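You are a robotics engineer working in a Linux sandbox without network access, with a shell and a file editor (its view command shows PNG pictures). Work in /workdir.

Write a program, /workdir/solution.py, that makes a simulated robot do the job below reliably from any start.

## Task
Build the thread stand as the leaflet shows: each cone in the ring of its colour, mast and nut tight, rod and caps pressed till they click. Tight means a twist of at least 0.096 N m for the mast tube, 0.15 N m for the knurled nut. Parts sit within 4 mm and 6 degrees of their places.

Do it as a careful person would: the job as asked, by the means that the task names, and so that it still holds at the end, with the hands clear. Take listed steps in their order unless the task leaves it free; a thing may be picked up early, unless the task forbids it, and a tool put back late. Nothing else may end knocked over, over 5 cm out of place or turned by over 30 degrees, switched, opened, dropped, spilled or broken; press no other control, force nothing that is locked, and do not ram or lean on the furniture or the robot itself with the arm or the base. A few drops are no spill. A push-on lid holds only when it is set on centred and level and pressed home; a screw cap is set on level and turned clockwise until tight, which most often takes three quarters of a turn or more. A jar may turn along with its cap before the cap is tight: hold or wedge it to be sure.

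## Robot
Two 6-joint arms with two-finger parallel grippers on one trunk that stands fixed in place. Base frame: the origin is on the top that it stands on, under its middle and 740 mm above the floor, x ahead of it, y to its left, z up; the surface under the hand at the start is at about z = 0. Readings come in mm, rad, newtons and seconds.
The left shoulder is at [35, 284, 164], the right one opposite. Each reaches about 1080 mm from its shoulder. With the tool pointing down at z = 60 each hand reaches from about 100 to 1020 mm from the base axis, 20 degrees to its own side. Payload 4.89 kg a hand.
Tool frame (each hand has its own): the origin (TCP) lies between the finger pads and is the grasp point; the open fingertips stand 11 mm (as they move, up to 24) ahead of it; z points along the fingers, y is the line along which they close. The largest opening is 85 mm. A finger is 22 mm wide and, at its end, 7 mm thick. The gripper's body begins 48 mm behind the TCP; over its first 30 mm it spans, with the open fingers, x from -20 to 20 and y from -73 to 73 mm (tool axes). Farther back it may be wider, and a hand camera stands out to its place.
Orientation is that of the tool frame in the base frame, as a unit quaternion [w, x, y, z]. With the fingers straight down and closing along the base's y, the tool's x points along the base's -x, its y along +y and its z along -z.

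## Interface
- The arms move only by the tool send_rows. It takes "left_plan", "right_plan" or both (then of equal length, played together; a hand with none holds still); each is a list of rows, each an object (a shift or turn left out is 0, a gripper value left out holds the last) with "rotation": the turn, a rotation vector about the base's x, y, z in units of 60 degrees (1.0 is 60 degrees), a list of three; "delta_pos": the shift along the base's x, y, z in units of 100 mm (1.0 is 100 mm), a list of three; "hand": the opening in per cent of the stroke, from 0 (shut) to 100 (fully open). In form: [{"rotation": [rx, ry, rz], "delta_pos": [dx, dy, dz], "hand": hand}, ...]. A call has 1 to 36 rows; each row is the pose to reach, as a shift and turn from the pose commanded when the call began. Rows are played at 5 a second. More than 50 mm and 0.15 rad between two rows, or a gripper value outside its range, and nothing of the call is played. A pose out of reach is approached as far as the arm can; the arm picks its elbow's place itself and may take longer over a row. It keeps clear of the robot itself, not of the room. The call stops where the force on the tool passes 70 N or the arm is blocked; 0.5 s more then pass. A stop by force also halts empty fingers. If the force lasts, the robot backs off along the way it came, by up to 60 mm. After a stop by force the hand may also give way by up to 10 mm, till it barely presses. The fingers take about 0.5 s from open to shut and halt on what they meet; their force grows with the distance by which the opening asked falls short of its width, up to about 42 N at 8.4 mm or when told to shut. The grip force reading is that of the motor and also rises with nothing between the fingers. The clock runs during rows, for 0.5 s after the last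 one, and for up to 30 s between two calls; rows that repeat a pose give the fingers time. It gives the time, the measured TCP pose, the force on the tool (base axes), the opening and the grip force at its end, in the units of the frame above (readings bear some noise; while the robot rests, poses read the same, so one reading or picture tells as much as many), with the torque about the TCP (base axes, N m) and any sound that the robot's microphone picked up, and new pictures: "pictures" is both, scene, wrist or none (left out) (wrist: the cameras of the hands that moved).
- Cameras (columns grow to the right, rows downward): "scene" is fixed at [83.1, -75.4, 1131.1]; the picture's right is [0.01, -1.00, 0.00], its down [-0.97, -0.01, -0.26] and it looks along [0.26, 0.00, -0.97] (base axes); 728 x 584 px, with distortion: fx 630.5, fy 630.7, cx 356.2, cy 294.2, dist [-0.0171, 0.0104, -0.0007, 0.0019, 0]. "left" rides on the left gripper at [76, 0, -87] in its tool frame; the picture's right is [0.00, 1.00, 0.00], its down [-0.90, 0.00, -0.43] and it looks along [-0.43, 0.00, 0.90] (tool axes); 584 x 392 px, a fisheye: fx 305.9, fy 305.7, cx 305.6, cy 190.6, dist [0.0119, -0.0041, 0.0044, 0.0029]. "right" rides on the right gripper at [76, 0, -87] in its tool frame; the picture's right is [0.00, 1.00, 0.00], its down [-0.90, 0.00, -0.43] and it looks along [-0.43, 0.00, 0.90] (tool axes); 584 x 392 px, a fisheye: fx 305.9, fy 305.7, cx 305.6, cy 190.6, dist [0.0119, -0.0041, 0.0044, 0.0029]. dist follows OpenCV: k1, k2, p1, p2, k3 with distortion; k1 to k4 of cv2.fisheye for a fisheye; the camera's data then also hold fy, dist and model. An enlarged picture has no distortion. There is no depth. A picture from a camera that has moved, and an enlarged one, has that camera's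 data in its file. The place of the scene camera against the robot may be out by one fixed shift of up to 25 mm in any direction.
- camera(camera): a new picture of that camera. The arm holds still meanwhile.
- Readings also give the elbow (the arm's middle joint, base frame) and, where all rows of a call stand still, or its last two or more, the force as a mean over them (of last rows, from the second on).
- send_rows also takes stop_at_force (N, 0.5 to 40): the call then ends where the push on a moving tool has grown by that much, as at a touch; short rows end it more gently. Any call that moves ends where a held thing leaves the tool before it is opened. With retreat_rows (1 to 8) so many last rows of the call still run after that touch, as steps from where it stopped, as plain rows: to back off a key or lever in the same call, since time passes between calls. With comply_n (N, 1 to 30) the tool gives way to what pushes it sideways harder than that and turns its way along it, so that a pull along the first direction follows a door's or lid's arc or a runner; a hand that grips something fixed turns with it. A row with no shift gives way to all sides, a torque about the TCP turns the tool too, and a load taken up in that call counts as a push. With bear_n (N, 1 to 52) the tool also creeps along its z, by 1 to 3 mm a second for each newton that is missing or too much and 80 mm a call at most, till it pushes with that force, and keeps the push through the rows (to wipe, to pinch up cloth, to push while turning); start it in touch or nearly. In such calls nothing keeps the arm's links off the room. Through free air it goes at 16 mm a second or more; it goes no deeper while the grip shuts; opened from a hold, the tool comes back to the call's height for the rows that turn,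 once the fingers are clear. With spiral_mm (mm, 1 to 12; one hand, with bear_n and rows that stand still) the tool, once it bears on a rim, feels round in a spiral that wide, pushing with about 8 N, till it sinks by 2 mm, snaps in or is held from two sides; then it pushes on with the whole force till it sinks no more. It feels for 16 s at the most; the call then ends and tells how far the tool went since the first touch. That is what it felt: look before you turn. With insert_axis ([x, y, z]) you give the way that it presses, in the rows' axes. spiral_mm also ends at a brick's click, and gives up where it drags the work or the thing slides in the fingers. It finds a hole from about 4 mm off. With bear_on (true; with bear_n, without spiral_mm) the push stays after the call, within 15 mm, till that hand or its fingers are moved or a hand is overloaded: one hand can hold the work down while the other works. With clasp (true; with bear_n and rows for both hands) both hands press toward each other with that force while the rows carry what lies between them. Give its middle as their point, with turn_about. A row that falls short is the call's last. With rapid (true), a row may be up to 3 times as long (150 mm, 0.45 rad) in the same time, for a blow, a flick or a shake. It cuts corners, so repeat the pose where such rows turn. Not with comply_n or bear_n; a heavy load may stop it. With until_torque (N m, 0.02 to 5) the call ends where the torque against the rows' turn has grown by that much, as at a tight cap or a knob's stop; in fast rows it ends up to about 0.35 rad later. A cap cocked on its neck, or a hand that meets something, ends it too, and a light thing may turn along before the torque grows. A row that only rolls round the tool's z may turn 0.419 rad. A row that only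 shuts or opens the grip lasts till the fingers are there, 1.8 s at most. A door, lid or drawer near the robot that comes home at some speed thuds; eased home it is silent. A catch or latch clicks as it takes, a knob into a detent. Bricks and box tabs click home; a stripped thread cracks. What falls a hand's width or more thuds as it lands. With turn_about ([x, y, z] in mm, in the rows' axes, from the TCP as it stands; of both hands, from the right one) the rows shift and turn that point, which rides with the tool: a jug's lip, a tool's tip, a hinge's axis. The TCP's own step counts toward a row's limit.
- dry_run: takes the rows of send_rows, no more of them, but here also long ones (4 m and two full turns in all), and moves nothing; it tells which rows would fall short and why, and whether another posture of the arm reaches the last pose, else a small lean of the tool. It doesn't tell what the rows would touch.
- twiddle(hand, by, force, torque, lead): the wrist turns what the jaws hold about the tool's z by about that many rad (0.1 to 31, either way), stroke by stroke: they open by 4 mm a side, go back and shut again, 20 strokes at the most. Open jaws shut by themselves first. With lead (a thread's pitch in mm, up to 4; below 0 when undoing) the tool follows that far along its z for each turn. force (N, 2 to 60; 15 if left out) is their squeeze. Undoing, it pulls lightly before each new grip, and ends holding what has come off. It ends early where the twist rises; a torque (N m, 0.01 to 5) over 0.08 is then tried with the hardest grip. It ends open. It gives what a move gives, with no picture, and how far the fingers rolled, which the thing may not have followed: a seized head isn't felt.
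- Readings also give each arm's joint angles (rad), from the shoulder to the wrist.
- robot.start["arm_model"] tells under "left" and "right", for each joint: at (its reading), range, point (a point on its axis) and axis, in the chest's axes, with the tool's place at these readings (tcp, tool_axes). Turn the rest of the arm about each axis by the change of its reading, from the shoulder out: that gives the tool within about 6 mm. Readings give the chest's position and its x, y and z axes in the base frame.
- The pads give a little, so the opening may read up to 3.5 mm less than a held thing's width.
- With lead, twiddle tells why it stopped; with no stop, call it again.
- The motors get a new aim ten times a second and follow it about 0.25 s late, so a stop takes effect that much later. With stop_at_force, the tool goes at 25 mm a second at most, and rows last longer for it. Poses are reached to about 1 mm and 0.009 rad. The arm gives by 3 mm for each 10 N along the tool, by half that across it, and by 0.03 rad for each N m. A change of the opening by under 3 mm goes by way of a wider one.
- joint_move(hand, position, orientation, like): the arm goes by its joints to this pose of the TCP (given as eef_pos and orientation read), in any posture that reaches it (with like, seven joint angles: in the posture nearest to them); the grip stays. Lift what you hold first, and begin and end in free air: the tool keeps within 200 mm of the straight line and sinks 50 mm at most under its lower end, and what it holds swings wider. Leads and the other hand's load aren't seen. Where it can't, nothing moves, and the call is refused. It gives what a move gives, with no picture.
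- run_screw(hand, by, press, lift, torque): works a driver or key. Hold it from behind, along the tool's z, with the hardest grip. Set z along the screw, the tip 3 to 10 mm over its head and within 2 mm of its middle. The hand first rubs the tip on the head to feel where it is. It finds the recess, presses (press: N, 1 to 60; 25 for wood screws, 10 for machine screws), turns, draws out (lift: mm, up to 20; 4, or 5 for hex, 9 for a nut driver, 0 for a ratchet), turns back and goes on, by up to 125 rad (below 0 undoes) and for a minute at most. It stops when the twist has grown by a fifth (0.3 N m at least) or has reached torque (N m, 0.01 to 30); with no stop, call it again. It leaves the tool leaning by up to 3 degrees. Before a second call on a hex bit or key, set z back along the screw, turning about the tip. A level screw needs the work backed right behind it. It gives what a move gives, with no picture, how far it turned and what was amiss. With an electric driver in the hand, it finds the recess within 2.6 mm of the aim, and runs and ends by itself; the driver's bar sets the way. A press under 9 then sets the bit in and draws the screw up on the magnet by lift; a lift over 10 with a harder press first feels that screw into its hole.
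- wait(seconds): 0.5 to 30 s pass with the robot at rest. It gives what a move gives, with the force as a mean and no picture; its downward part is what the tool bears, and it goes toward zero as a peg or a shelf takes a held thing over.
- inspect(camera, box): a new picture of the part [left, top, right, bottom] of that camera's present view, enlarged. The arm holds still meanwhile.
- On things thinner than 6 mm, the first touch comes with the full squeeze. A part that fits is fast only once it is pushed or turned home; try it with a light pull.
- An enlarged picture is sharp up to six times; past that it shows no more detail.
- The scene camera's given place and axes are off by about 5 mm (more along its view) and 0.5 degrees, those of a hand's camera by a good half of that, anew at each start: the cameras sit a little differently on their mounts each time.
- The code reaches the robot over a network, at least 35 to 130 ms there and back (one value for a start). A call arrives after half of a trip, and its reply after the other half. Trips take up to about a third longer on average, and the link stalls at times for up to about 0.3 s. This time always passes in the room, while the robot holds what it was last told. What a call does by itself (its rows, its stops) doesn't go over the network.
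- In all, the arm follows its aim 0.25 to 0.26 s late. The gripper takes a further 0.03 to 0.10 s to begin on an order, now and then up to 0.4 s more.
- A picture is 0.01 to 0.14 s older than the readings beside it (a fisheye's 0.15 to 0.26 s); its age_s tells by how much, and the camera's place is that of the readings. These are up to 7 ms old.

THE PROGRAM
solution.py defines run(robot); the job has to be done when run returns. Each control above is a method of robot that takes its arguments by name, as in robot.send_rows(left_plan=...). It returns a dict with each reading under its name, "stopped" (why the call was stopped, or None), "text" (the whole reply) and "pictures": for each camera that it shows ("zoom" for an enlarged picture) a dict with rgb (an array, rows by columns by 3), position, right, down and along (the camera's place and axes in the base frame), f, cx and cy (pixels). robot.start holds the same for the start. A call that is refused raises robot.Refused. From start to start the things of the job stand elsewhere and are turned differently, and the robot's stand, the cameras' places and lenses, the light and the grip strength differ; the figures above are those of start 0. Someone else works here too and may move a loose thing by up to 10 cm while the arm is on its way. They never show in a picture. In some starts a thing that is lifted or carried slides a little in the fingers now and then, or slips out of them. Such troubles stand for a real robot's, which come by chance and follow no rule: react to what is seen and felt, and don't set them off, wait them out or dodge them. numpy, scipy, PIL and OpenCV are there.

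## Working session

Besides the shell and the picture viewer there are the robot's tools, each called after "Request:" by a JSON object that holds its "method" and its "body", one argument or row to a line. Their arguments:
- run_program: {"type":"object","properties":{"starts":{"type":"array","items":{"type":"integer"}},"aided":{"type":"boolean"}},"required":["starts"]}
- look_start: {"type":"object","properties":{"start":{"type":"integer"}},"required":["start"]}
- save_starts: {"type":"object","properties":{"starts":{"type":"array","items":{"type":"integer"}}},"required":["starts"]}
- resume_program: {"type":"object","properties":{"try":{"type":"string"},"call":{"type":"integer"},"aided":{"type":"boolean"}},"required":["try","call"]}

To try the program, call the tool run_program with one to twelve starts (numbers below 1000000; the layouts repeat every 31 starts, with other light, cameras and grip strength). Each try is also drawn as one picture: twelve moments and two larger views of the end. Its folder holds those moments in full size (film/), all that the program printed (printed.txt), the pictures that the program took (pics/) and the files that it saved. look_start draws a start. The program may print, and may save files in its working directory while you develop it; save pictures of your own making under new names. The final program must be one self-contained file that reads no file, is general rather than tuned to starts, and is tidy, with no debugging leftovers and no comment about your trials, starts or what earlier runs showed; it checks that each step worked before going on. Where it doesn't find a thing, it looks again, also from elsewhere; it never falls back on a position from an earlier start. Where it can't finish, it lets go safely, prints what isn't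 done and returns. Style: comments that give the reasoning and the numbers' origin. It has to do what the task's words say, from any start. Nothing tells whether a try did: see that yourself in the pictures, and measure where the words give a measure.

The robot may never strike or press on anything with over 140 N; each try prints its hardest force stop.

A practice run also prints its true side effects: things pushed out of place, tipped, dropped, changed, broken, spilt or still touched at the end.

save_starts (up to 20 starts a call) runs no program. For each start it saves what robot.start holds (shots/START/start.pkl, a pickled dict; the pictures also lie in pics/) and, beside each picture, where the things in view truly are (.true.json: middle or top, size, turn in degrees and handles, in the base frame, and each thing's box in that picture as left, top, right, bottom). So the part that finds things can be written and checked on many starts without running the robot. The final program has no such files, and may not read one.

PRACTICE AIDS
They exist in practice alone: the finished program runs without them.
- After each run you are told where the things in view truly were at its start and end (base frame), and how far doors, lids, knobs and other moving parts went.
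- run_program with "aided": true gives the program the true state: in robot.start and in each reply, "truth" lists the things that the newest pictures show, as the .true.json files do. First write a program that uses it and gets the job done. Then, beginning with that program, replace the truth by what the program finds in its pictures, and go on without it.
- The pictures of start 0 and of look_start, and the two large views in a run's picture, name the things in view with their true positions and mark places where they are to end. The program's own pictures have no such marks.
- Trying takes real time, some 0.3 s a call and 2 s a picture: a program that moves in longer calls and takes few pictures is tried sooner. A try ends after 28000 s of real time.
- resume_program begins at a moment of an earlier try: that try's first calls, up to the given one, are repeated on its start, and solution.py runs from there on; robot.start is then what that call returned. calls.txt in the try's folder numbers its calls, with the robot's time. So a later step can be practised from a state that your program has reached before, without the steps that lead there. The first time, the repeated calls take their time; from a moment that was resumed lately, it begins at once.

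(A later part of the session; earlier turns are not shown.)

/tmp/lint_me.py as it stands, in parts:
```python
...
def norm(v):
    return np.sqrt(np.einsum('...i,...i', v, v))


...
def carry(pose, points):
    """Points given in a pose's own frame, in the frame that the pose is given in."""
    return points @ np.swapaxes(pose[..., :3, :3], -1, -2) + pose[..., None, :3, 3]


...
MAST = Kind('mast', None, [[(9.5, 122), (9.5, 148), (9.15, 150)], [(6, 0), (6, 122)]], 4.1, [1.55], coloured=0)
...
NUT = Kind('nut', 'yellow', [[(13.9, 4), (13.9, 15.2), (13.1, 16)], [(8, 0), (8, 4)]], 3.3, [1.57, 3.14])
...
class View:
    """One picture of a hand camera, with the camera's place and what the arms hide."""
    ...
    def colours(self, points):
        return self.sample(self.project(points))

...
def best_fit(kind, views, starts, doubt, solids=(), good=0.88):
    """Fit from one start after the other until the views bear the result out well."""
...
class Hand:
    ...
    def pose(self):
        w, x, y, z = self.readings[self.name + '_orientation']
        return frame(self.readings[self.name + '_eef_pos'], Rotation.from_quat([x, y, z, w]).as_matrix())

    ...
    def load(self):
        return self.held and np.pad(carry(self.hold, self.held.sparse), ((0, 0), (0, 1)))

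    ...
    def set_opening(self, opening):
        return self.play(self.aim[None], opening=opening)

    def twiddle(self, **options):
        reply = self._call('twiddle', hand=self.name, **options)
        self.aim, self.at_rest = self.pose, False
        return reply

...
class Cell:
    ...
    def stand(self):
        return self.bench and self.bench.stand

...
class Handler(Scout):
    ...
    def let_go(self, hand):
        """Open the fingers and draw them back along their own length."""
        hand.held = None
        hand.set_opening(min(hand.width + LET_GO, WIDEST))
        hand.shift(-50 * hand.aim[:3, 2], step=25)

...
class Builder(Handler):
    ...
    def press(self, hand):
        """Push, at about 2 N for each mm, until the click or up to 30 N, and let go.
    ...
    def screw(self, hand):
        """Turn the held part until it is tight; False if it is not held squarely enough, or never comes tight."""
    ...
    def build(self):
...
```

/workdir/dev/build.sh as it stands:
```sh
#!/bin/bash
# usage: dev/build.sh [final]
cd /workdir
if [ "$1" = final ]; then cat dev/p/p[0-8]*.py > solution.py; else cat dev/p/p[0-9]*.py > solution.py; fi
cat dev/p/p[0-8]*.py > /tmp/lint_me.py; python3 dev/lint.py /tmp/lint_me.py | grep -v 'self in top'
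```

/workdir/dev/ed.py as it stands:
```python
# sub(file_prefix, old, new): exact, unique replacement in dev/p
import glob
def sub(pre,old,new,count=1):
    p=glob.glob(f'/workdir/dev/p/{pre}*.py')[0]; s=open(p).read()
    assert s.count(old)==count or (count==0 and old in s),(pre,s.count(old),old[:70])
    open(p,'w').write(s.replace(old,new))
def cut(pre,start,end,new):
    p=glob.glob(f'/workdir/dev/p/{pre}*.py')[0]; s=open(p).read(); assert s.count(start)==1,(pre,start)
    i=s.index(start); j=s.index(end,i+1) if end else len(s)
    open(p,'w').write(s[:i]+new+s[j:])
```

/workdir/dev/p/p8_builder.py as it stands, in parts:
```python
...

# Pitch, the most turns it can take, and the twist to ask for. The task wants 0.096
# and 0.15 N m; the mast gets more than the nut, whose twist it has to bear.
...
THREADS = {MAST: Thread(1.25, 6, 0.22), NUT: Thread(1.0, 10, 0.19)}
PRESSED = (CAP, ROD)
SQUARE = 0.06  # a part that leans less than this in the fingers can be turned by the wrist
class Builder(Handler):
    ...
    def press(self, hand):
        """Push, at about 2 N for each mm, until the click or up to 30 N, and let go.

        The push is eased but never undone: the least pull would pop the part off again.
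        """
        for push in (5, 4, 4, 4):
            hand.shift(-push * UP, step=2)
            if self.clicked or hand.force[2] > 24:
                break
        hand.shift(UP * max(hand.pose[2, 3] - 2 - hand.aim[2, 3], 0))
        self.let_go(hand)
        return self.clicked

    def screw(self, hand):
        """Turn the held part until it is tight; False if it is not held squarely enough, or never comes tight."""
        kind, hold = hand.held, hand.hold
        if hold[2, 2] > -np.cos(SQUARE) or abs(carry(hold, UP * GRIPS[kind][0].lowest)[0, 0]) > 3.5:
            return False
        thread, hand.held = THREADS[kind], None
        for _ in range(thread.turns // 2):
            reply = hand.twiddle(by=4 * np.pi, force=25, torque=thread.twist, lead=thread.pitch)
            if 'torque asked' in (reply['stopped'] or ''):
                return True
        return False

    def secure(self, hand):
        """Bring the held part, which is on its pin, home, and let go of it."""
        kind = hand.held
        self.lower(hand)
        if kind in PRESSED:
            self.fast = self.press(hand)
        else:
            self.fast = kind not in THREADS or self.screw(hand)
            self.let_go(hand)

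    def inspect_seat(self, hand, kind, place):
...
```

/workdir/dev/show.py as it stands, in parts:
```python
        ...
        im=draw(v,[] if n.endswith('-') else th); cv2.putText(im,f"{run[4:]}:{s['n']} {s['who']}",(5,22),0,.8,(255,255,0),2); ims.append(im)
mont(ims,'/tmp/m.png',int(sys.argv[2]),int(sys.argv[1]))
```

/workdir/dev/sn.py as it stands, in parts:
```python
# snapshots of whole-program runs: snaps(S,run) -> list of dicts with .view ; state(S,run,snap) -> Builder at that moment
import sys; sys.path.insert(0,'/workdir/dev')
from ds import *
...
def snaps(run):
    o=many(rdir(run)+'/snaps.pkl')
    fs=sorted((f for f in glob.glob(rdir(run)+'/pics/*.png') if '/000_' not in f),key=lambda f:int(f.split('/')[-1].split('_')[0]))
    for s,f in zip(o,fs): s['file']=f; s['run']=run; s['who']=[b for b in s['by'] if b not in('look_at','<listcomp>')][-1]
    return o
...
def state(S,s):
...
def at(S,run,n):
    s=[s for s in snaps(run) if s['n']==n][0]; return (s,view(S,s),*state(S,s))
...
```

Request:
{"method": "run_program", "body": {
  "starts": [28,12,17,3],
  "aided": true
}}

```text
start 28: the program ran to its end; ended at 847 s after 423 calls; force stops 0; side effects: none; picture: runs/029_start28/film.png
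truly, at the start (base frame, mm): thread stand base middle [268.0, 190.0, 71.0], turned -90.0 degrees; felt pad middle [356.0, 698.0, 6.0], turned -25.0 degrees; cone holder middle [422.0, 150.0, 19.0], turned 52.0 degrees; thread cone middle [299.0, 446.0, 58.0], turned 155.0 degrees; felt pad middle [355.0, 363.0, 14.0], turned 21.0 degrees; cone holder middle [203.0, -177.0, 27.0], turned -1.0 degrees; thread cone middle [188.0, 538.0, 58.0], turned -124.0 degrees; felt pad middle [204.0, 443.0, 14.0], turned -2.0 degrees; cone holder middle [365.0, -116.0, 27.0], turned -90.0 degrees; thread cone middle [233.0, 638.0, 54.0], turned -110.0 degrees; felt pad middle [113.0, 247.0, 6.0], turned 3.0 degrees; cone holder middle [450.0, -285.0, 19.0], turned -87.0 degrees; thread cone middle [425.0, 277.0, 50.0], turned 19.0 degrees; thread guide middle [383.0, -7.0, 16.0], turned 92.0 degrees; spool cap middle [93.0, -134.0, 9.0], turned 103.0 degrees; spool cap middle [274.0, -287.0, 9.0], turned -158.0 degrees
truly, at the end (base frame, mm): thread stand base middle [268.0, 190.0, 71.0], turned -89.0 degrees; felt pad middle [356.0, 698.0, 6.0], turned -25.0 degrees; cone holder middle [422.0, 150.0, 19.0], turned 52.0 degrees; thread cone middle [299.0, 446.0, 58.0], turned 155.0 degrees; felt pad middle [355.0, 363.0, 14.0], turned 21.0 degrees; cone holder middle [203.0, -177.0, 27.0], turned -1.0 degrees; thread cone middle [188.0, 538.0, 58.0], turned -124.0 degrees; felt pad middle [204.0, 443.0, 14.0], turned -2.0 degrees; cone holder middle [365.0, -116.0, 27.0], turned -90.0 degrees; thread cone middle [233.0, 638.0, 54.0], turned -110.0 degrees; felt pad middle [113.0, 247.0, 6.0], turned 3.0 degrees; cone holder middle [450.0, -285.0, 19.0], turned -87.0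 degrees; thread cone middle [425.0, 277.0, 50.0], turned 19.0 degrees; thread guide middle [267.0, 190.0, 244.0], turned 87.0 degrees; spool cap middle [93.0, -134.0, 9.0], turned 103.0 degrees; spool cap middle [274.0, -287.0, 9.0], turned -158.0 degrees

start 12: the program ran to its end; ended at 810 s after 391 calls; force stops 0; side effects: none; picture: runs/029_start12/film.png
truly, at the start (base frame, mm): thread stand base middle [356.0, 47.0, 71.0], turned 169.0 degrees; felt pad middle [263.0, 425.0, 14.0], turned -134.0 degrees; cone holder middle [370.0, -98.0, 23.0], turned -2.0 degrees; thread cone middle [422.0, 403.0, 58.0], turned -4.0 degrees; felt pad middle [291.0, 213.0, 14.0], turned -139.0 degrees; cone holder middle [649.0, -370.0, 19.0], turned 81.0 degrees; thread cone middle [175.0, 501.0, 50.0], turned 175.0 degrees; felt pad middle [215.0, 332.0, 12.0], turned -10.0 degrees; cone holder middle [375.0, -305.0, 27.0], turned 106.0 degrees; thread cone middle [150.0, 237.0, 50.0], turned 75.0 degrees; felt pad middle [569.0, 470.0, 6.0], turned 65.0 degrees; cone holder middle [345.0, -404.0, 27.0], turned 128.0 degrees; thread cone middle [557.0, 378.0, 50.0], turned 175.0 degrees; thread guide middle [360.0, -197.0, 16.0], turned -90.0 degrees; spool cap middle [168.0, 19.0, 9.0], turned 1.0 degrees; spool cap middle [229.0, -391.0, 17.0], turned -1.0 degrees
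truly, at the end (base frame, mm): thread stand base middle [356.0, 47.0, 71.0], turned 169.0 degrees; felt pad middle [263.0, 425.0, 14.0], turned -134.0 degrees; cone holder middle [370.0, -98.0, 23.0], turned -2.0 degrees; thread cone middle [422.0, 403.0, 58.0], turned -4.0 degrees; felt pad middle [291.0, 213.0, 14.0], turned -139.0 degrees; cone holder middle [649.0, -370.0, 19.0], turned 81.0 degrees; thread cone middle [175.0, 501.0, 50.0], turned 175.0 degrees; felt pad middle [215.0, 332.0, 12.0], turned -10.0 degrees; cone holder middle [375.0, -305.0, 27.0], turned 106.0 degrees; thread cone middle [150.0, 237.0, 50.0], turned 75.0 degrees; felt pad middle [569.0, 470.0, 6.0], turned 65.0 degrees; cone holder middle [345.0, -404.0, 27.0], turned 128.0 degrees; thread cone middle [557.0, 378.0, 50.0], turned 175.0 degrees; thread guide middle [356.0, 47.0, 245.0], turned -101.0 degrees; spool cap middle [168.0, 19.0, 9.0], turned 1.0 degrees; spool cap middle [229.0, -391.0, 17.0], turned -1.0 degrees

start 17: the program ran to its end; ended at 934 s after 468 calls; force stops 0; side effects: none; picture: runs/029_start17/film.png
truly, at the start (base frame, mm): thread stand base middle [383.0, 131.0, 71.0], turned -145.0 degrees; felt pad middle [334.0, 410.0, 14.0], turned -122.0 degrees; cone holder middle [347.0, -49.0, 27.0], turned 90.0 degrees; thread cone middle [418.0, 511.0, 58.0], turned -178.0 degrees; felt pad middle [332.0, 501.0, 14.0], turned 52.0 degrees; cone holder middle [361.0, -276.0, 27.0], turned 74.0 degrees; thread cone middle [567.0, 404.0, 50.0], turned -47.0 degrees; felt pad middle [240.0, 549.0, 14.0], turned 131.0 degrees; cone holder middle [133.0, -289.0, 19.0], turned 51.0 degrees; thread cone middle [157.0, 269.0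, 50.0], turned 170.0 degrees; felt pad middle [240.0, 437.0, 14.0], turned 63.0 degrees; cone holder middle [564.0, -167.0, 19.0], turned 51.0 degrees; thread cone middle [581.0, 592.0, 50.0], turned -180.0 degrees; thread guide middle [447.0, -88.0, 16.0], turned 90.0 degrees; spool cap middle [246.0, -209.0, 17.0], turned -144.0 degrees; spool cap middle [106.0, 30.0, 9.0], turned 123.0 degrees
truly, at the end (base frame, mm): thread stand base middle [384.0, 130.0, 71.0], turned -146.0 degrees; felt pad middle [334.0, 410.0, 14.0], turned -122.0 degrees; cone holder middle [347.0, -49.0, 27.0], turned 90.0 degrees; thread cone middle [365.0, -169.0, 58.0], turned 138.0 degrees; felt pad middle [246.0, 40.0, 6.0], turned 75.0 degrees; cone holder middle [361.0, -276.0, 27.0], turned 74.0 degrees; thread cone middle [567.0, 404.0, 50.0], turned -47.0 degrees; felt pad middle [156.0, -80.0, 6.0], turned 175.0 degrees; cone holder middle [133.0, -289.0, 19.0], turned 51.0 degrees; thread cone middle [157.0, 269.0, 50.0], turned 170.0 degrees; felt pad middle [240.0, 437.0, 14.0], turned 63.0 degrees; cone holder middle [564.0, -167.0, 19.0], turned 51.0 degrees; thread cone middle [581.0, 592.0, 50.0], turned -180.0 degrees; thread guide middle [384.0, 130.0, 245.0], turned 124.0 degrees; spool cap middle [246.0, -209.0, 17.0], turned -144.0 degrees; spool cap middle [106.0, 30.0, 9.0], turned 123.0 degrees

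start 3: the program ran to its end; ended at 799 s after 387 calls; force stops 0; side effects: none; picture: runs/029_start3/film.png
truly, at the start (base frame, mm): thread stand base middle [402.0, 142.0, 71.0], turned -97.0 degrees; felt pad middle [609.0, 507.0, 6.0], turned -152.0 degrees; cone holder middle [561.0, -135.0, 19.0], turned -77.0 degrees; thread cone middle [318.0, 661.0, 50.0], turned -171.0 degrees; felt pad middle [211.0, 413.0, 12.0], turned 64.0 degrees; cone holder middle [309.0, -46.0, 27.0], turned -166.0 degrees; thread cone middle [463.0, 530.0, 58.0], turned 69.0 degrees; felt pad middle [438.0, 630.0, 6.0], turned -136.0 degrees; cone holder middle [478.0, -366.0, 19.0], turned -103.0 degrees; thread cone middle [322.0, 490.0, 58.0], turned -135.0 degrees; felt pad middle [503.0, 405.0, 14.0], turned -145.0 degrees; cone holder middle [441.0, -29.0, 27.0], turned -121.0 degrees; thread cone middle [414.0, 302.0, 58.0], turned -120.0 degrees; thread guide middle [150.0, 37.0, 8.0], turned 89.0 degrees; spool cap middle [169.0, -248.0, 9.0], turned 85.0 degrees; spool cap middle [389.0, -301.0, 17.0], turned 28.0 degrees
truly, at the end (base frame, mm): thread stand base middle [402.0, 142.0, 71.0], turned -97.0 degrees; felt pad middle [609.0, 507.0, 6.0], turned -152.0 degrees; cone holder middle [561.0, -135.0, 19.0], turned -77.0 degrees; thread cone middle [318.0, 661.0, 50.0], turned -171.0 degrees; felt pad middle [211.0, 413.0, 12.0], turned 64.0 degrees; cone holder middle [309.0, -46.0, 27.0], turned -166.0 degrees; thread cone middle [463.0, 530.0, 58.0], turned 69.0 degrees; felt pad middle [438.0, 630.0, 6.0], turned -136.0 degrees; cone holder middle [478.0, -366.0, 19.0], turned -103.0 degrees; thread cone middle [322.0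, 490.0, 58.0], turned -135.0 degrees; felt pad middle [503.0, 405.0, 14.0], turned -145.0 degrees; cone holder middle [441.0, -29.0, 27.0], turned -121.0 degrees; thread cone middle [414.0, 302.0, 58.0], turned -121.0 degrees; thread guide middle [402.0, 142.0, 245.0], turned 82.0 degrees; spool cap middle [169.0, -248.0, 9.0], turned 85.0 degrees; spool cap middle [389.0, -301.0, 17.0], turned 28.0 degrees
```

```bash
cd /workdir; for s in 28 12 17 3; do echo == $s; grep -E "setback|CRASH|HEARD|PROBE|DID|twiddle \{|inspect_seat|set_down|find_bench" runs/029_start$s/out.txt | sed -e "s/'fingers rolled': //; s/'strokes': //" | cut -c1-150; done
```

```text
== 28
[14 25s] find_bench [[315.0, 468.0, 8.0], [306.0, -84.0, 8.0]] 
[65 81s] find_bench [[315.0, 468.0, 8.0], [306.0, -84.0, 8.0]] 
[159 219s] inspect_seat mast[269, 189, 94] t0 m0.78 m0.78 d[0.5, 0.0, 2.5] yaw-0.3 
[166 267s] twiddle {12.566, 5} z 166.9 M [0.0, -0.04, 0.01]
[167 322s] twiddle {11.921, 6} z 165.1 M [-0.01, -0.02, 0.0]
[172 336s] twiddle {0.017, 2} z 165.2 M [0.01, -0.01, 0.02]
[172 336s] DID mast 0.22
[177 350s] twiddle {0.017, 2} z 165.5 M [0.01, -0.02, 0.0]
[177 350s] DID mast 0.3
[182 368s] twiddle {2.007, 3} z 165.2 M [-0.01, -0.03, 0.02]
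[182 368s] DID mast 0.38
[193 378s] inspect_seat mast[268, 189, 91] t0 m0.87 m0.87 d[-0.1, -0.1, -0.2] yaw3.7 
[228 419s] HEARD snap Fz -2.5 0.2
[236 427s] inspect_seat rod[268, 190, 202] t0 m0.97 m0.97 d[0.4, -0.2, 0.2] yaw1.2 
[271 468s] inspect_seat guide[268, 190, 245] t1 m0.86 m0.86 d[0.3, -0.0, 0.3] yaw-0.4 
[304 554s] twiddle {12.566, 6} z 285.2 M [0.04, 0.02, 0.0]
[305 604s] twiddle {12.566, 6} z 284.1 M [-0.01, 0.01, 0.03]
[306 654s] twiddle {12.566, 6} z 282.1 M [0.01, -0.02, 0.01]
[307 667s] twiddle {0.192, 2} z 282.3 M [0.0, 0.01, 0.03]
[312 681s] twiddle {0.035, 2} z 282.5 M [0.0, -0.01, -0.03]
[312 681s] DID nut 0.19
[331 705s] PROBE w 25.9 0.0 -0.03 | 0.01 -0.01 -0.02 -0.07 | -0.1 -0.1 -0.07 -0.05 | 0.02 0.02 -0.02 -0.04
[331 705s] DID nut p
[350 728s] PROBE w 25.9 -0.01 -0.01 | -0.08 -0.09 -0.06 -0.12 | -0.11 -0.13 -0.07 -0.08 | 0.1 0.03 -0.01 0.04
[350 728s] DID nut p
[355 742s] twiddle {0.035, 2} z 282.9 M [-0.02, 0.02, -0.03]
[355 742s] DID nut 0.19
[360 758s] twiddle {0.192, 2} z 282.0 M [0.0, 0.02, -0.01]
[360 758s] DID nut 0.25
[379 781s] PROBE w 27.2 -0.04 -0.02 | 0.18 0.1 0.07 0.01 | 0.12 0.07 0.03 -0.01 | 0.06 0.0 0.05 -0.03
[379 781s] DID nut p
[384 796s] twiddle {0.192, 2} z 282.4 M [-0.01, 0.02, 0.01]
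[384 796s] DID nut 0.25
[389 810s] HEARD pop Fz -0.1 -0.5
[389 810s] twiddle {0.367, 2} z 281.8 M [0.01, -0.03, -0.03]
[389 810s] DID nut 0.32
[408 834s] PROBE w 28.2 0.01 -0.01 | -0.01 0.0 -0.01 -0.01 | -0.02 -0.02 0.03 0.05 | 0.02 -0.01 -0.01 -0.01
[408 834s] DID nut p
[419 843s] inspect_seat nut[267, 190, 260] t0 m0.91 m0.91 d[-0.1, 0.2, -0.4] yaw-0.8 
[423 847s] inspect_seat guide[267, 190, 244] t1 m0.86 m0.86 d[-0.2, -0.1, -1.0] yaw-3.1 
== 12
[14 26s] find_bench [[369.0, 318.0, 8.0], [366.0, -258.0, 8.0]] 
[62 81s] find_bench [[366.0, 321.0, 8.0], [366.0, -258.0, 8.0]] 
[128 224s] twiddle {12.566, 6} z 168.7 M [-0.02, 0.04, 0.0]
[129 273s] twiddle {12.566, 6} z 166.6 M [-0.01, -0.01, -0.03]
[130 284s] twiddle {0.035, 2} z 166.7 M [0.01, -0.01, -0.03]
[135 298s] twiddle {0.017, 2} z 167.1 M [-0.01, 0.03, -0.02]
[135 298s] DID mast 0.22
[140 312s] twiddle {0.017, 2} z 167.2 M [0.0, -0.03, -0.05]
[140 312s] DID mast 0.3
[145 326s] twiddle {0.017, 2} z 167.2 M [0.05, 0.0, -0.03]
[145 326s] DID mast 0.38
[155 334s] inspect_seat mast[356, 48, 92] t0 m0.89 m0.89 d[-0.0, -0.1, 0.0] yaw5.7 
[189 372s] HEARD snap Fz 0.2 0.0
[197 379s] inspect_seat rod[356, 49, 203] t0 m0.91 m0.91 d[-0.3, 0.2, -0.5] yaw2.1 
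[233 422s] inspect_seat guide[356, 48, 248] t1 m0.87 m0.87 d[0.3, -0.3, 1.6] yaw-0.0 
[272 513s] twiddle {12.566, 6} z 289.7 M [-0.01, 0.01, -0.02]
[273 563s] twiddle {12.566, 6} z 288.3 M [-0.02, 0.0, 0.02]
[274 614s] twiddle {12.566, 6} z 286.2 M [-0.02, 0.01, -0.01]
[275 626s] twiddle {0.035, 2} z 286.5 M [0.03, -0.03, -0.03]
[280 640s] twiddle {0.035, 2} z 286.7 M [0.03, 0.01, -0.03]
[280 640s] DID nut 0.19
[299 665s] PROBE w 26.1 -0.04 -0.06 | -0.01 -0.06 0.0 -0.07 | -0.16 -0.11 -0.13 -0.12 | 0.0 -0.05 -0.01 -0.06
[299 665s] DID nut p
[318 689s] PROBE w 26.0 -0.02 -0.03 | -0.06 -0.03 -0.06 -0.05 | -0.12 -0.11 -0.11 -0.09 | 0.03 -0.01 0.03 -0.01
[318 689s] DID nut p
[323 702s] HEARD pop Fz 0.0 0.0
[323 702s] twiddle {0.017, 2} z 286.4 M [-0.01, 0.0, 0.05]
[323 702s] DID nut 0.19
[328 717s] HEARD snap Fz 0.6 -0.9
[328 717s] twiddle {0.192, 2} z 287.0 M [-0.03, 0.02, 0.01]
[328 717s] DID nut 0.25
[347 741s] PROBE w 27.6 -0.01 -0.01 | 0.16 0.12 0.12 0.09 | 0.17 0.09 0.12 0.11 | 0.17 0.12 0.14 0.1
[347 741s] DID nut p
[352 755s] HEARD pop Fz -0.2 -0.1
[352 755s] twiddle {0.297, 2} z 286.2 M [0.01, 0.0, 0.0]
[352 755s] DID nut 0.25
[357 771s] HEARD snap Fz 0.0 0.0
[357 771s] twiddle {0.314, 2} z 287.3 M [0.0, 0.03, 0.01]
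[357 771s] DID nut 0.32
[376 796s] PROBE w 27.9 0.03 -0.02 | 0.35 0.22 0.17 0.17 | 0.36 0.24 0.13 0.09 | 0.27 0.19 0.13 0.13
[376 796s] DID nut p
[387 805s] inspect_seat nut[356, 47, 261] t0 m0.94 m0.94 d[-0.2, 0.0, 0.2] yaw-0.1 
[391 810s] inspect_seat guide[356, 47, 246] t1 m0.84 m0.84 d[-0.5, 0.0, 0.7] yaw0.3 
== 17
[14 26s] find_bench [[369.0, 417.0, 8.0], [363.0, -156.0, 8.0]] 
[63 79s] find_bench [[366.0, 420.0, 8.0], [366.0, -159.0, 8.0]] 
[187 337s] twiddle {12.566, 6} z 167.2 M [0.02, 0.0, -0.02]
[188 390s] twiddle {11.921, 7} z 165.7 M [-0.02, -0.01, -0.02]
[193 404s] twiddle {0.017, 2} z 165.8 M [-0.01, 0.02, 0.02]
[193 404s] DID mast 0.22
[198 416s] twiddle {2.007, 2} z 165.8 M [-0.01, 0.01, -0.02]
[198 416s] DID mast 0.3
[203 429s] twiddle {2.007, 2} z 165.7 M [0.0, -0.01, -0.03]
[203 429s] DID mast 0.38
[213 439s] inspect_seat mast[385, 131, 93] t1 m0.91 m0.91 d[0.7, 0.5, 1.0] yaw0.6 
[245 474s] HEARD snap Fz 0.1 -3.0
[253 480s] inspect_seat rod[385, 131, 203] t0 m0.84 m0.84 d[0.2, 0.1, 0.3] yaw0.1 
setback: the fingers met something on their way to the guide
[303 542s] inspect_seat guide[385, 131, 246] t1 m0.81 m0.81 d[0.0, -0.2, 0.1] yaw0.2 
[331 606s] set_down pad[246, 41, 7] t0 m0.70 
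[359 667s] set_down pad[155, -80, 8] t0 m0.70 
[383 732s] set_down red cone[366, -169, 59] t1 m0.70 
setback: no hand can get at the nut
setback: no hand can get at the nut
setback: no hand can get at the nut
setback: no hand can get at the nut
setback: no hand can get at the nut
setback: no hand can get at the nut
setback: no hand can get at the nut
setback: no hand can get at the nut
setback: no hand can get at the nut
[468 934s] CRASH Traceback (most recent call last):
== 3
[14 26s] find_bench [[369.0, 417.0, 8.0], [372.0, -159.0, 8.0]] 
[62 79s] find_bench [[369.0, 417.0, 8.0], [369.0, -159.0, 8.0]] 
[129 220s] twiddle {12.566, 6} z 168.9 M [-0.01, 0.03, 0.02]
[130 275s] twiddle {12.217, 7} z 167.5 M [-0.03, 0.0, 0.0]
[135 289s] twiddle {0.0, 2} z 167.7 M [0.01, 0.0, -0.02]
[135 289s] DID mast 0.22
[140 303s] twiddle {0.017, 2} z 167.8 M [0.03, 0.02, -0.01]
[140 303s] DID mast 0.3
[145 314s] twiddle {2.007, 2} z 167.6 M [0.0, -0.01, 0.02]
[145 314s] DID mast 0.38
[156 326s] inspect_seat mast[403, 143, 92] t0 m0.92 m0.92 d[0.0, -0.1, -0.1] yaw-0.5 
[188 361s] HEARD snap Fz 0.4 -1.9
[197 369s] inspect_seat rod[402, 143, 202] t0 m0.90 m0.90 d[-0.1, -0.2, -0.3] yaw0.0 
[232 415s] inspect_seat guide[402, 143, 246] t1 m0.88 m0.88 d[-0.4, 0.4, -0.1] yaw-1.3 
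[269 498s] twiddle {12.566, 5} z 284.8 M [-0.04, 0.01, 0.01]
[270 547s] twiddle {12.566, 5} z 283.3 M [0.02, 0.04, 0.0]
[271 597s] twiddle {12.566, 5} z 282.1 M [-0.03, -0.01, 0.01]
[272 617s] twiddle {0.367, 2} z 281.8 M [-0.01, -0.01, 0.0]
[277 632s] twiddle {0.035, 2} z 282.0 M [-0.01, 0.0, 0.04]
[277 632s] DID nut 0.19
[296 656s] PROBE w 26.1 -0.04 -0.02 | 0.04 0.01 0.04 0.01 | 0.0 0.02 -0.02 -0.04 | -0.06 -0.01 -0.03 -0.07
[296 656s] DID nut p
[315 680s] PROBE w 26.4 -0.01 -0.04 | 0.06 -0.03 0.0 -0.09 | -0.06 -0.07 -0.05 -0.06 | -0.1 -0.05 -0.02 -0.06
[315 680s] DID nut p
[320 695s] twiddle {0.035, 2} z 282.2 M [0.0, 0.0, 0.01]
[320 695s] DID nut 0.19
[325 710s] twiddle {0.035, 2} z 282.3 M [0.03, -0.02, -0.03]
[325 710s] DID nut 0.25
[344 734s] PROBE w 27.4 -0.01 -0.04 | 0.16 0.1 0.01 0.0 | 0.12 0.07 0.07 0.02 | 0.08 0.08 0.05 0.0
[344 734s] DID nut p
[349 749s] twiddle {0.297, 2} z 281.3 M [0.01, 0.01, 0.02]
[349 749s] DID nut 0.25
[354 763s] HEARD pop Fz 0.8 -0.7
[354 763s] twiddle {0.297, 2} z 281.9 M [0.01, 0.04, 0.0]
[354 763s] DID nut 0.32
[359 767s] HEARD snap Fz 1.8 0.3
[373 787s] PROBE w 27.8 0.01 0.0 | 0.12 0.11 0.11 0.1 | 0.2 0.14 0.11 0.1 | 0.18 0.12 0.08 0.02
[373 787s] DID nut p
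[383 794s] inspect_seat nut[402, 142, 261] t0 m0.92 m0.92 d[-0.1, 0.0, -0.2] yaw-0.8 
[387 799s] inspect_seat guide[402, 142, 244] t1 m0.88 m0.88 d[0.2, -0.1, -1.3] yaw-1.2 
```

```bash
cd /workdir; export OMP_NUM_THREADS=1 OPENBLAS_NUM_THREADS=1; cat > /tmp/n.py <<'E'
import sys; sys.path.insert(0,'/workdir/dev')
from sn import *
S=build()
rows=[]
for st in (28,12,3):
    ss=snaps(f'029_{st}'); b,h=state(S,ss[-1])
    strips=[]
    for f in sorted(glob.glob(f'/workdir/runs/029_start{st}/shot_*nut*.pkl')):
        v=S.View.__new__(S.View); v.__dict__.update(pickle.load(open(f,'rb')))
        p=S.best_fit(S.NUT,[v],[b.stand.at(4,253)],(2,2,1,.02,.02,.1))
        a0=np.arctan2(*(v.eye-p.middle)[1::-1]) if not strips else a0
        ang=a0+np.radians(np.arange(-60,60,0.2))
        z=np.linspace(16,4,36)
        pts=p.pose[:3,3]+np.stack(np.broadcast_arrays(13.9*np.cos(ang)[None],13.9*np.sin(ang)[None],z[:,None]),-1)
        im=np.clip(v.colours(pts)*1.5,0,255).astype(np.uint8).copy(); cv2.putText(im,f.split('nut_')[1][:-4],(2,14),0,.5,(255,255,255),1)
        strips.append(im); last=v.rgb
    rows.append(np.vstack(strips+[cv2.resize(last,(600,400))]))
cv2.imwrite('/tmp/m.png',np.hstack(rows)[...,::-1])
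E
python3 /tmp/n.py
```

```text
(no output)
```

View /tmp/m.png

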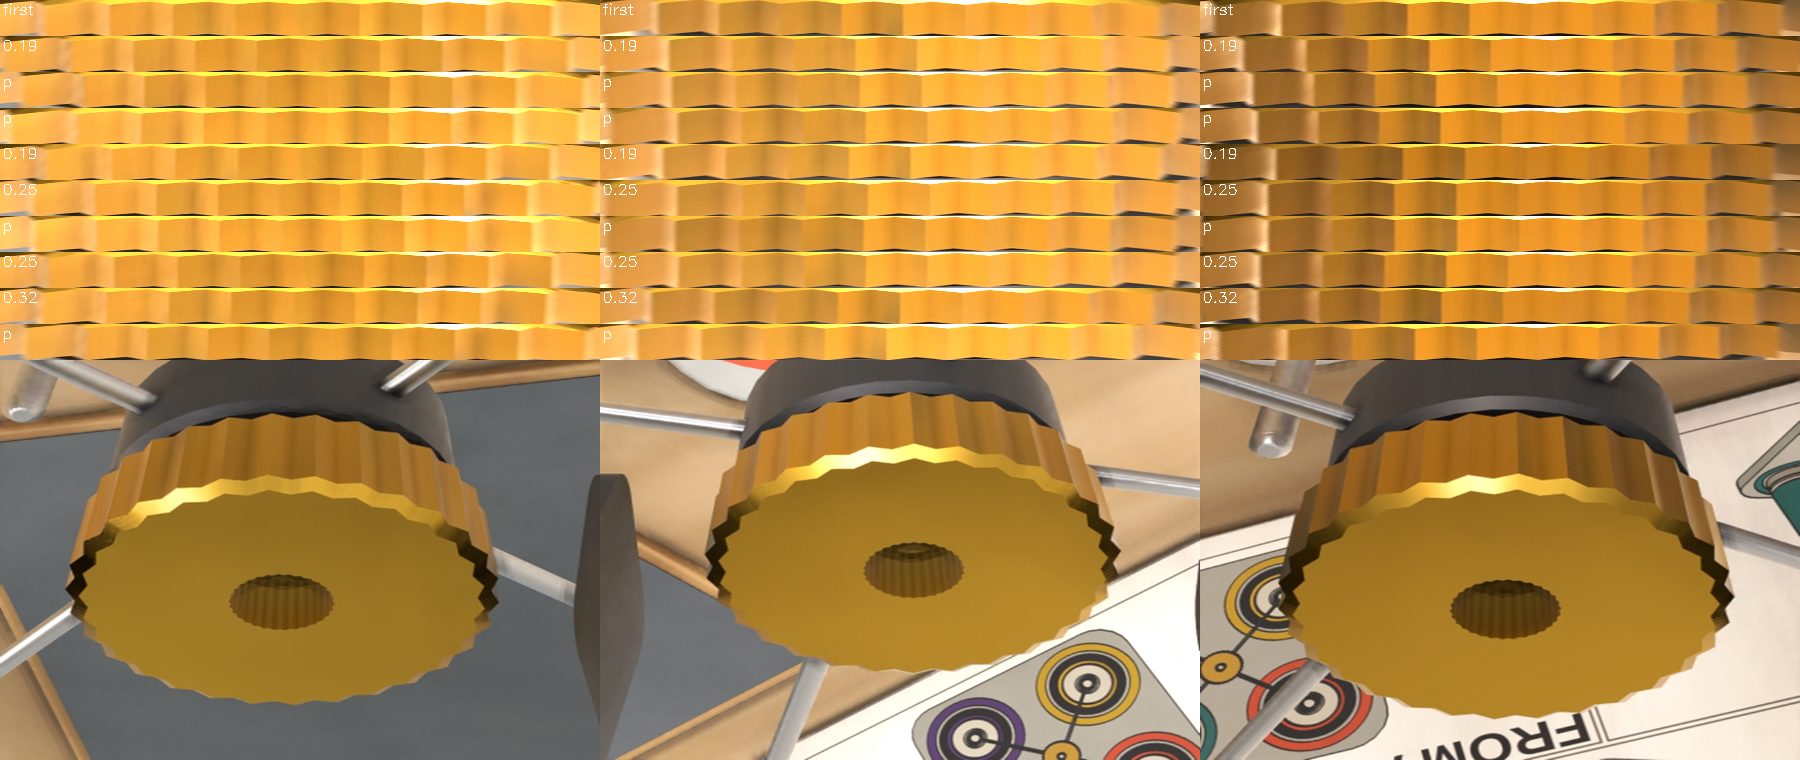

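```bash
cd /workdir; export OMP_NUM_THREADS=1 OPENBLAS_NUM_THREADS=1; cat > /tmp/n.py <<'E'
import sys; sys.path.insert(0,'/workdir/dev')
from sn import *
from scipy import ndimage, optimize
S=build()
for st in (28,12,3):
    ss=snaps(f'029_{st}'); b,h=state(S,ss[-1]); out=[]
    for f in sorted(glob.glob(f'/workdir/runs/029_start{st}/shot_*nut*.pkl')):
        v=S.View.__new__(S.View); v.__dict__.update(pickle.load(open(f,'rb')))
        p=S.best_fit(S.NUT,[v],[b.stand.at(4,253)],(2,2,1,.02,.02,.1))
        c=S.carry(p.pose,S.UP*16)[0]
        ang=np.radians(np.arange(0,360,0.5)); r=np.arange(11.5,14.6,0.02)
        pts=c+np.stack(np.broadcast_arrays(r*np.cos(ang)[:,None],r*np.sin(ang)[:,None],0.),-1)
        col=ndimage.gaussian_filter1d(v.colours(pts),2,axis=1)
        d=S.norm(col-col[:,:10].mean(1,keepdims=True))
        edge=r[np.argmax(d>14,1)]; ok=(d>14).any(1)
        A=np.c_[np.ones_like(ang),np.cos(ang),np.sin(ang),np.cos(2*ang),np.sin(2*ang),np.cos(30*ang),np.sin(30*ang)]
        x=optimize.least_squares(lambda x:(A@x-edge)[ok],[13,0,0,0,0,0,0],loss='soft_l1',f_scale=.1).x
        out.append(f"{f.split('nut_')[1][:-4]}:{np.degrees(np.arctan2(x[6],x[5]))/30%12:.1f}({np.hypot(x[5],x[6]):.2f})")
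    print(st,*out)
E
python3 /tmp/n.py
```

```text
28 first:6.3(0.20) 0.19:10.6(0.20) p:11.4(0.20) p:0.4(0.20) 0.19:7.4(0.20) 0.25:2.3(0.20) p:2.3(0.20) 0.25:7.9(0.20) 0.32:5.1(0.20) p:11.8(0.20)
12 first:6.3(0.21) 0.19:10.4(0.20) p:11.5(0.21) p:0.6(0.20) 0.19:9.0(0.21) 0.25:1.9(0.21) p:0.3(0.21) 0.25:0.8(0.21) 0.32:6.3(0.21) p:4.6(0.20)
3 first:5.6(0.21) 0.19:9.3(0.20) p:9.9(0.20) p:10.6(0.20) 0.19:5.1(0.21) 0.25:2.8(0.21) p:2.8(0.21) 0.25:0.2(0.20) 0.32:10.8(0.20) p:7.9(0.20)
```

```bash
cd /workdir; export OMP_NUM_THREADS=1 OPENBLAS_NUM_THREADS=1; python3 - <<'E'
import sys; sys.path.insert(0,'/workdir/dev')
from ed import *
cut('p8','# Pitch, the most turns','PRESSED = ','''# Pitch, the most turns it can take, the twist that has to be felt and that of a last tug. The task wants
# 0.096 and 0.15 N m, and readings scatter by 0.025. The mast's tug is the harder, as it has to bear the nut's.
Thread = namedtuple('Thread', 'pitch turns twist tug')
THREADS = {MAST: Thread(1.25, 6, 0.17, 0.24), NUT: Thread(1.0, 10, 0.19, 0.2)}
''')
sub('p8','until the click or up to 30 N, and let go.','until the click or up to 30 N.')
sub('p8','''hand.aim[2, 3], 0))
        self.let_go(hand)
''','''hand.aim[2, 3], 0))
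''')
sub('p8','''            reply = hand.twiddle(by=4 * np.pi, force=25, torque=thread.twist, lead=thread.pitch)
            if 'torque asked' in (reply['stopped'] or ''):
''','''            if kind is NUT and not self.clicked:  # the rod has popped out and would turn along
                hand.set_opening(0)
                self.press(hand)
            reply = hand.twiddle(by=4 * np.pi, force=25, torque=thread.twist, lead=thread.pitch)
            if 'torque asked' in (reply['stopped'] or ''):
                hand.twiddle(by=0.4, force=25, torque=thread.tug, lead=thread.pitch)
''')
sub('p8','''            self.fast = kind not in THREADS or self.screw(hand)
            self.let_go(hand)
''','''            self.fast = kind not in THREADS or self.screw(hand)
        self.let_go(hand)
''')
E
sed -n '/inspect_seat rod/,$p' runs/029_start17/out.txt | grep -v "plan_grasp None\|plan_makeshift None" | cut -c1-230 | head -90; tail -12 runs/029_start17/out.txt | cut -c1-200
```

```text
[253 480s] inspect_seat rod[385, 131, 203] t0 m0.84 m0.84 d[0.2, 0.1, 0.3] yaw0.1 
rod is in place
[253 480s] plan_grasp guide right c9 lean0 open46 direct=True 
[258 486s] take_in guide[448, -87, 14] t0 m0.78; holder[350, -49, 33] t1 m0.72 
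[258 486s] plan_grasp guide right c1 lean0 open46 direct=True 
[262 491s] pin_down guide[448, -87, 16] t0 m0.80 d[0.0, -0.1, 1.7] 
[262 491s] plan_grasp guide right c0 lean0 open46 direct=True 
[266 501s] line F8 touch short[0.6, 1.3, 9.9] F[0.5, 0.8, 1.5] 
setback: the fingers met something on their way to the guide
[268 502s] plan_grasp guide right c4 lean0 open46 direct=True 
[273 506s] take_in guide[433, -114, 14] t0 m0.78; holder[350, -49, 33] t1 m0.69 
[273 506s] plan_grasp guide right c5 lean0 open46 direct=True 
[277 512s] pin_down guide[433, -114, 17] t0 m0.81 d[0.2, 0.2, 3.0] 
[277 512s] plan_grasp guide right c2 lean0 open46 direct=True 
[281 521s] line F8 free short[0.3, 0.1, -0.4] F[0.1, -0.2, -0.2] 
[283 523s] close_on guide w25.9 off[0.3, 0.3, -0.4] F[-0.2, -0.9, -0.7] 
[290 530s] measure_hold m0.77 foot[-0.9, 0.4, 25.2] d[-1.2, 0.4, -1.6] axis[2.9, -1.0] 
[291 530s] fit_base 1v s0.93 d[0.0, -0.1, -0.2] 
[292 530s] measure_pin place 4 d[0.1, -0.0, -0.0] 
[296 536s] line F4 free short[-0.2, 0.3, -0.8] F[1.0, -0.1, -0.8] foot z250.9 w25.9 
[296 536s] peck guide True foot-top[-0.2, 0.3, -12.8] 
[297 538s] line F5 touch short[-0.5, 0.1, 5.5] F[-0.1, -0.1, 0.7] foot z237.2 w25.9 
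[303 542s] fit_base 1v s0.94 d[0.2, -0.2, -0.1] 
[303 542s] inspect_seat guide[385, 131, 246] t1 m0.81 m0.81 d[0.0, -0.2, 0.1] yaw0.2 
guide is in place
[303 542s] plan_grasp pad right c64 lean30 open75 direct=False 
[309 568s] take_in pad[333, 502, 14] t0 m0.83; pad[240, 550, 14] t2 m0.78; nut[345, 615, 8] t1 m0.71; pad[240, 437, 15] t4 m0.66; pad[335, 410, 14] t1 m0.64; red cone[420, 512, 58] t0 m0.59 
[309 568s] plan_grasp pad right c61 lean30 open75 direct=False 
[315 578s] pin_down pad[333, 502, 15] t0 m0.84 d[-0.2, 0.3, 0.9] 
[315 578s] plan_grasp pad right c52 lean30 open75 direct=False 
[319 586s] line F8 free short[0.7, 0.2, 0.5] F[-0.3, 0.3, 0.1] 
[321 588s] close_on pad w55.6 off[0.6, 0.1, 0.4] F[0.4, -0.8, 0.4] 
[326 592s] measure_hold m0.87 foot[9.6, 0.9, 24.4] d[-0.1, 0.9, -0.5] axis[-28.5, 0.6] 
[329 604s] line F5 touch short[-0.3, 0.8, 2.1] F[0.2, -0.3, 0.4] foot z1.1 w55.6 
[331 606s] set_down pad[246, 41, 7] t0 m0.70 
[331 606s] plan_grasp pad right c58 lean30 open75 direct=False 
[336 631s] take_in pad[241, 550, 15] t5 m0.79 
[336 631s] plan_grasp pad right c60 lean18 open75 direct=False 
[343 640s] pin_down pad[241, 550, 14] t0 m0.85 d[-0.1, -0.0, -0.5] 
[343 640s] plan_grasp pad right c41 lean30 open75 direct=False 
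[348 649s] line F8 free short[0.5, 0.2, 0.1] F[0.9, 0.4, -0.3] 
[350 651s] close_on pad w56.0 off[0.5, 0.1, 0.2] F[0.2, -0.8, 0.6] 
[354 654s] measure_hold m0.93 foot[8.9, 0.5, 23.0] d[-0.3, 0.5, -1.9] axis[-28.3, 3.2] 
[357 665s] line F5 free short[-1.0, -0.1, 1.3] F[0.4, 0.6, 0.7] foot z1.8 w56.0 
[359 667s] set_down pad[155, -80, 8] t0 m0.70 
[359 667s] plan_grasp red cone right c110 lean45 open74 direct=False 
[364 692s] take_in red cone[418, 511, 61] t0 m0.83 
[364 692s] plan_makeshift red cone right c81 lean48 open69 direct=False MAKESHIFT 
[370 704s] pin_down red cone[419, 512, 59] t0 m0.73 d[0.8, 0.7, -2.5] 
[370 704s] plan_makeshift red cone right c73 lean48 open69 direct=False MAKESHIFT 
[374 713s] line F8 free short[-0.8, -0.3, -0.5] F[-0.4, 0.2, -0.4] 
[376 715s] close_on red cone w47.5 off[-0.9, -0.3, -0.1] F[0.4, 0.8, 1.9] 
[381 730s] line F5 touch short[-0.1, 0.1, 1.3] F[-0.3, 0.7, 0.3] foot z8.5 w47.5 
[383 732s] set_down red cone[366, -169, 59] t1 m0.70 
setback: no hand can get at the nut
[392 751s] take_in yellow cone[156, 269, 50] t1 m0.82; pad[245, 41, 6] t0 m0.81; holder[347, -48, 27] t0 m0.77; teal cone[566, 404, 51] t1 m0.73; pad[239, 438, 14] t3 m0.73; pad[333, 411, 14] t0 m0.72 (cpu 5)
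[397 760s] take_in teal cone[567, 404, 50] t1 m0.85; purple cone[581, 592, 52] t1 m0.82 
[402 769s] take_in nut[343, 615, 8] t2 m0.91; pad[240, 438, 14] t2 m0.81 
[402 769s] search missing [] (cpu 7)
setback: no hand can get at the nut
[406 781s] take_in pad[246, 40, 6] t0 m0.84; teal cone[566, 404, 50] t1 m0.82; yellow cone[156, 269, 50] t1 m0.81; cap[105, 29, 9] t1 m0.81; pad[239, 439, 13] t10 m0.73; pad[333, 410, 14] t1 m0.73 (cpu 4)
[411 793s] take_in teal cone[567, 404, 50] t1 m0.86; nut[343, 615, 8] t2 m0.85; purple cone[581, 593, 50] t0 m0.84 
[411 793s] search missing [] (cpu 5)
setback: no hand can get at the nut
[416 806s] take_in holder[347, -48, 27] t0 m0.85; pad[246, 41, 6] t0 m0.83; yellow cone[156, 269, 50] t1 m0.80; pad[333, 411, 14] t1 m0.79; pad[239, 438, 17] t12 m0.71 (cpu 5)
[420 815s] take_in pad[240, 437, 14] t2 m0.91; nut[342, 614, 10] t4 m0.82 
[420 815s] search missing [] (cpu 6)
setback: no hand can get at the nut
[425 829s] take_in pad[246, 41, 6] t0 m0.84; cap[107, 32, 14] t1 m0.83; pad[333, 411, 14] t1 m0.80; yellow cone[156, 269, 50] t1 m0.79; pad[239, 438, 13] t4 m0.78 (cpu 5)
[429 839s] take_in teal cone[567, 404, 50] t1 m0.86; nut[343, 614, 8] t1 m0.85; purple cone[581, 592, 51] t0 m0.83 
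[429 839s] search missing [] (cpu 7)
setback: no hand can get at the nut
[433 854s] take_in pad[245, 40, 6] t0 m0.86; yellow cone[156, 269, 50] t1 m0.79; pad[333, 410, 14] t0 m0.73; pad[239, 439, 13] t10 m0.70 (cpu 4)
[438 864s] take_in nut[343, 614, 8] t1 m0.88; teal cone[566, 404, 50] t0 m0.86; purple cone[581, 592, 50] t0 m0.84 
[438 864s] search missing [] (cpu 5)
setback: no hand can get at the nut
[443 878s] take_in pad[246, 40, 6] t0 m0.86; holder[347, -49, 27] t0 m0.80; yellow cone[157, 269, 51] t1 m0.78; pad[333, 411, 14] t1 m0.76; pad[239, 437, 19] t12 m0.69 (cpu 4)
[448 887s] take_in nut[343, 615, 8] t1 m0.89; teal cone[566, 404, 50] t0 m0.85; purple cone[581, 593, 50] t0 m0.84 
[448 887s] search missing [] (cpu 6)
setback: no hand can get at the nut
[453 901s] take_in holder[347, -49, 27] t0 m0.87; pad[246, 40, 6] t0 m0.82; yellow cone[156, 269, 50] t1 m0.75; pad[333, 410, 14] t1 m0.75; pad[237, 439, 13] t10 m0.70 
[458 909s] take_in nut[343, 614, 8] t1 m0.91; teal cone[567, 404, 50] t0 m0.86; purple cone[582, 591, 54] t0 m0.83 
[458 909s] search missing [] (cpu 5)
setback: no hand can get at the nut
[463 924s] take_in pad[246, 40, 6] t0 m0.87; yellow cone[157, 269, 51] t0 m0.79; pad[333, 410, 14] t0 m0.72; pad[239, 440, 13] t9 m0.68 (cpu 4)
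[468 934s] take_in nut[343, 614, 8] t1 m0.86; teal cone[566, 404, 50] t0 m0.86; purple cone[582, 590, 55] t0 m0.83 
[468 934s] search missing [] (cpu 6)
setback: no hand can get at the nut
[468 934s] CRASH Traceback (most recent call last):
  File "solution.py", line 2512, in run
    ~~~~^^^^^^^^^^^^^
  File "solution.py", line 2558, in _run
    b.build()
    ~~~~~~~^^
  File "solution.py", line 2303, in build
    self.persist(self.add, kind)
    ~~~~~~~~~~~~^^^^^^^^^^^^^^^^
  File "solution.py", line 2263, in persist
    raise Trouble('nine attempts failed')
<run_path>.Trouble: nine attempts failed

[468 934s] END wall 1163 cpu 280
```

```bash
cd /workdir; dev/build.sh
```

```text
long lines: []
```

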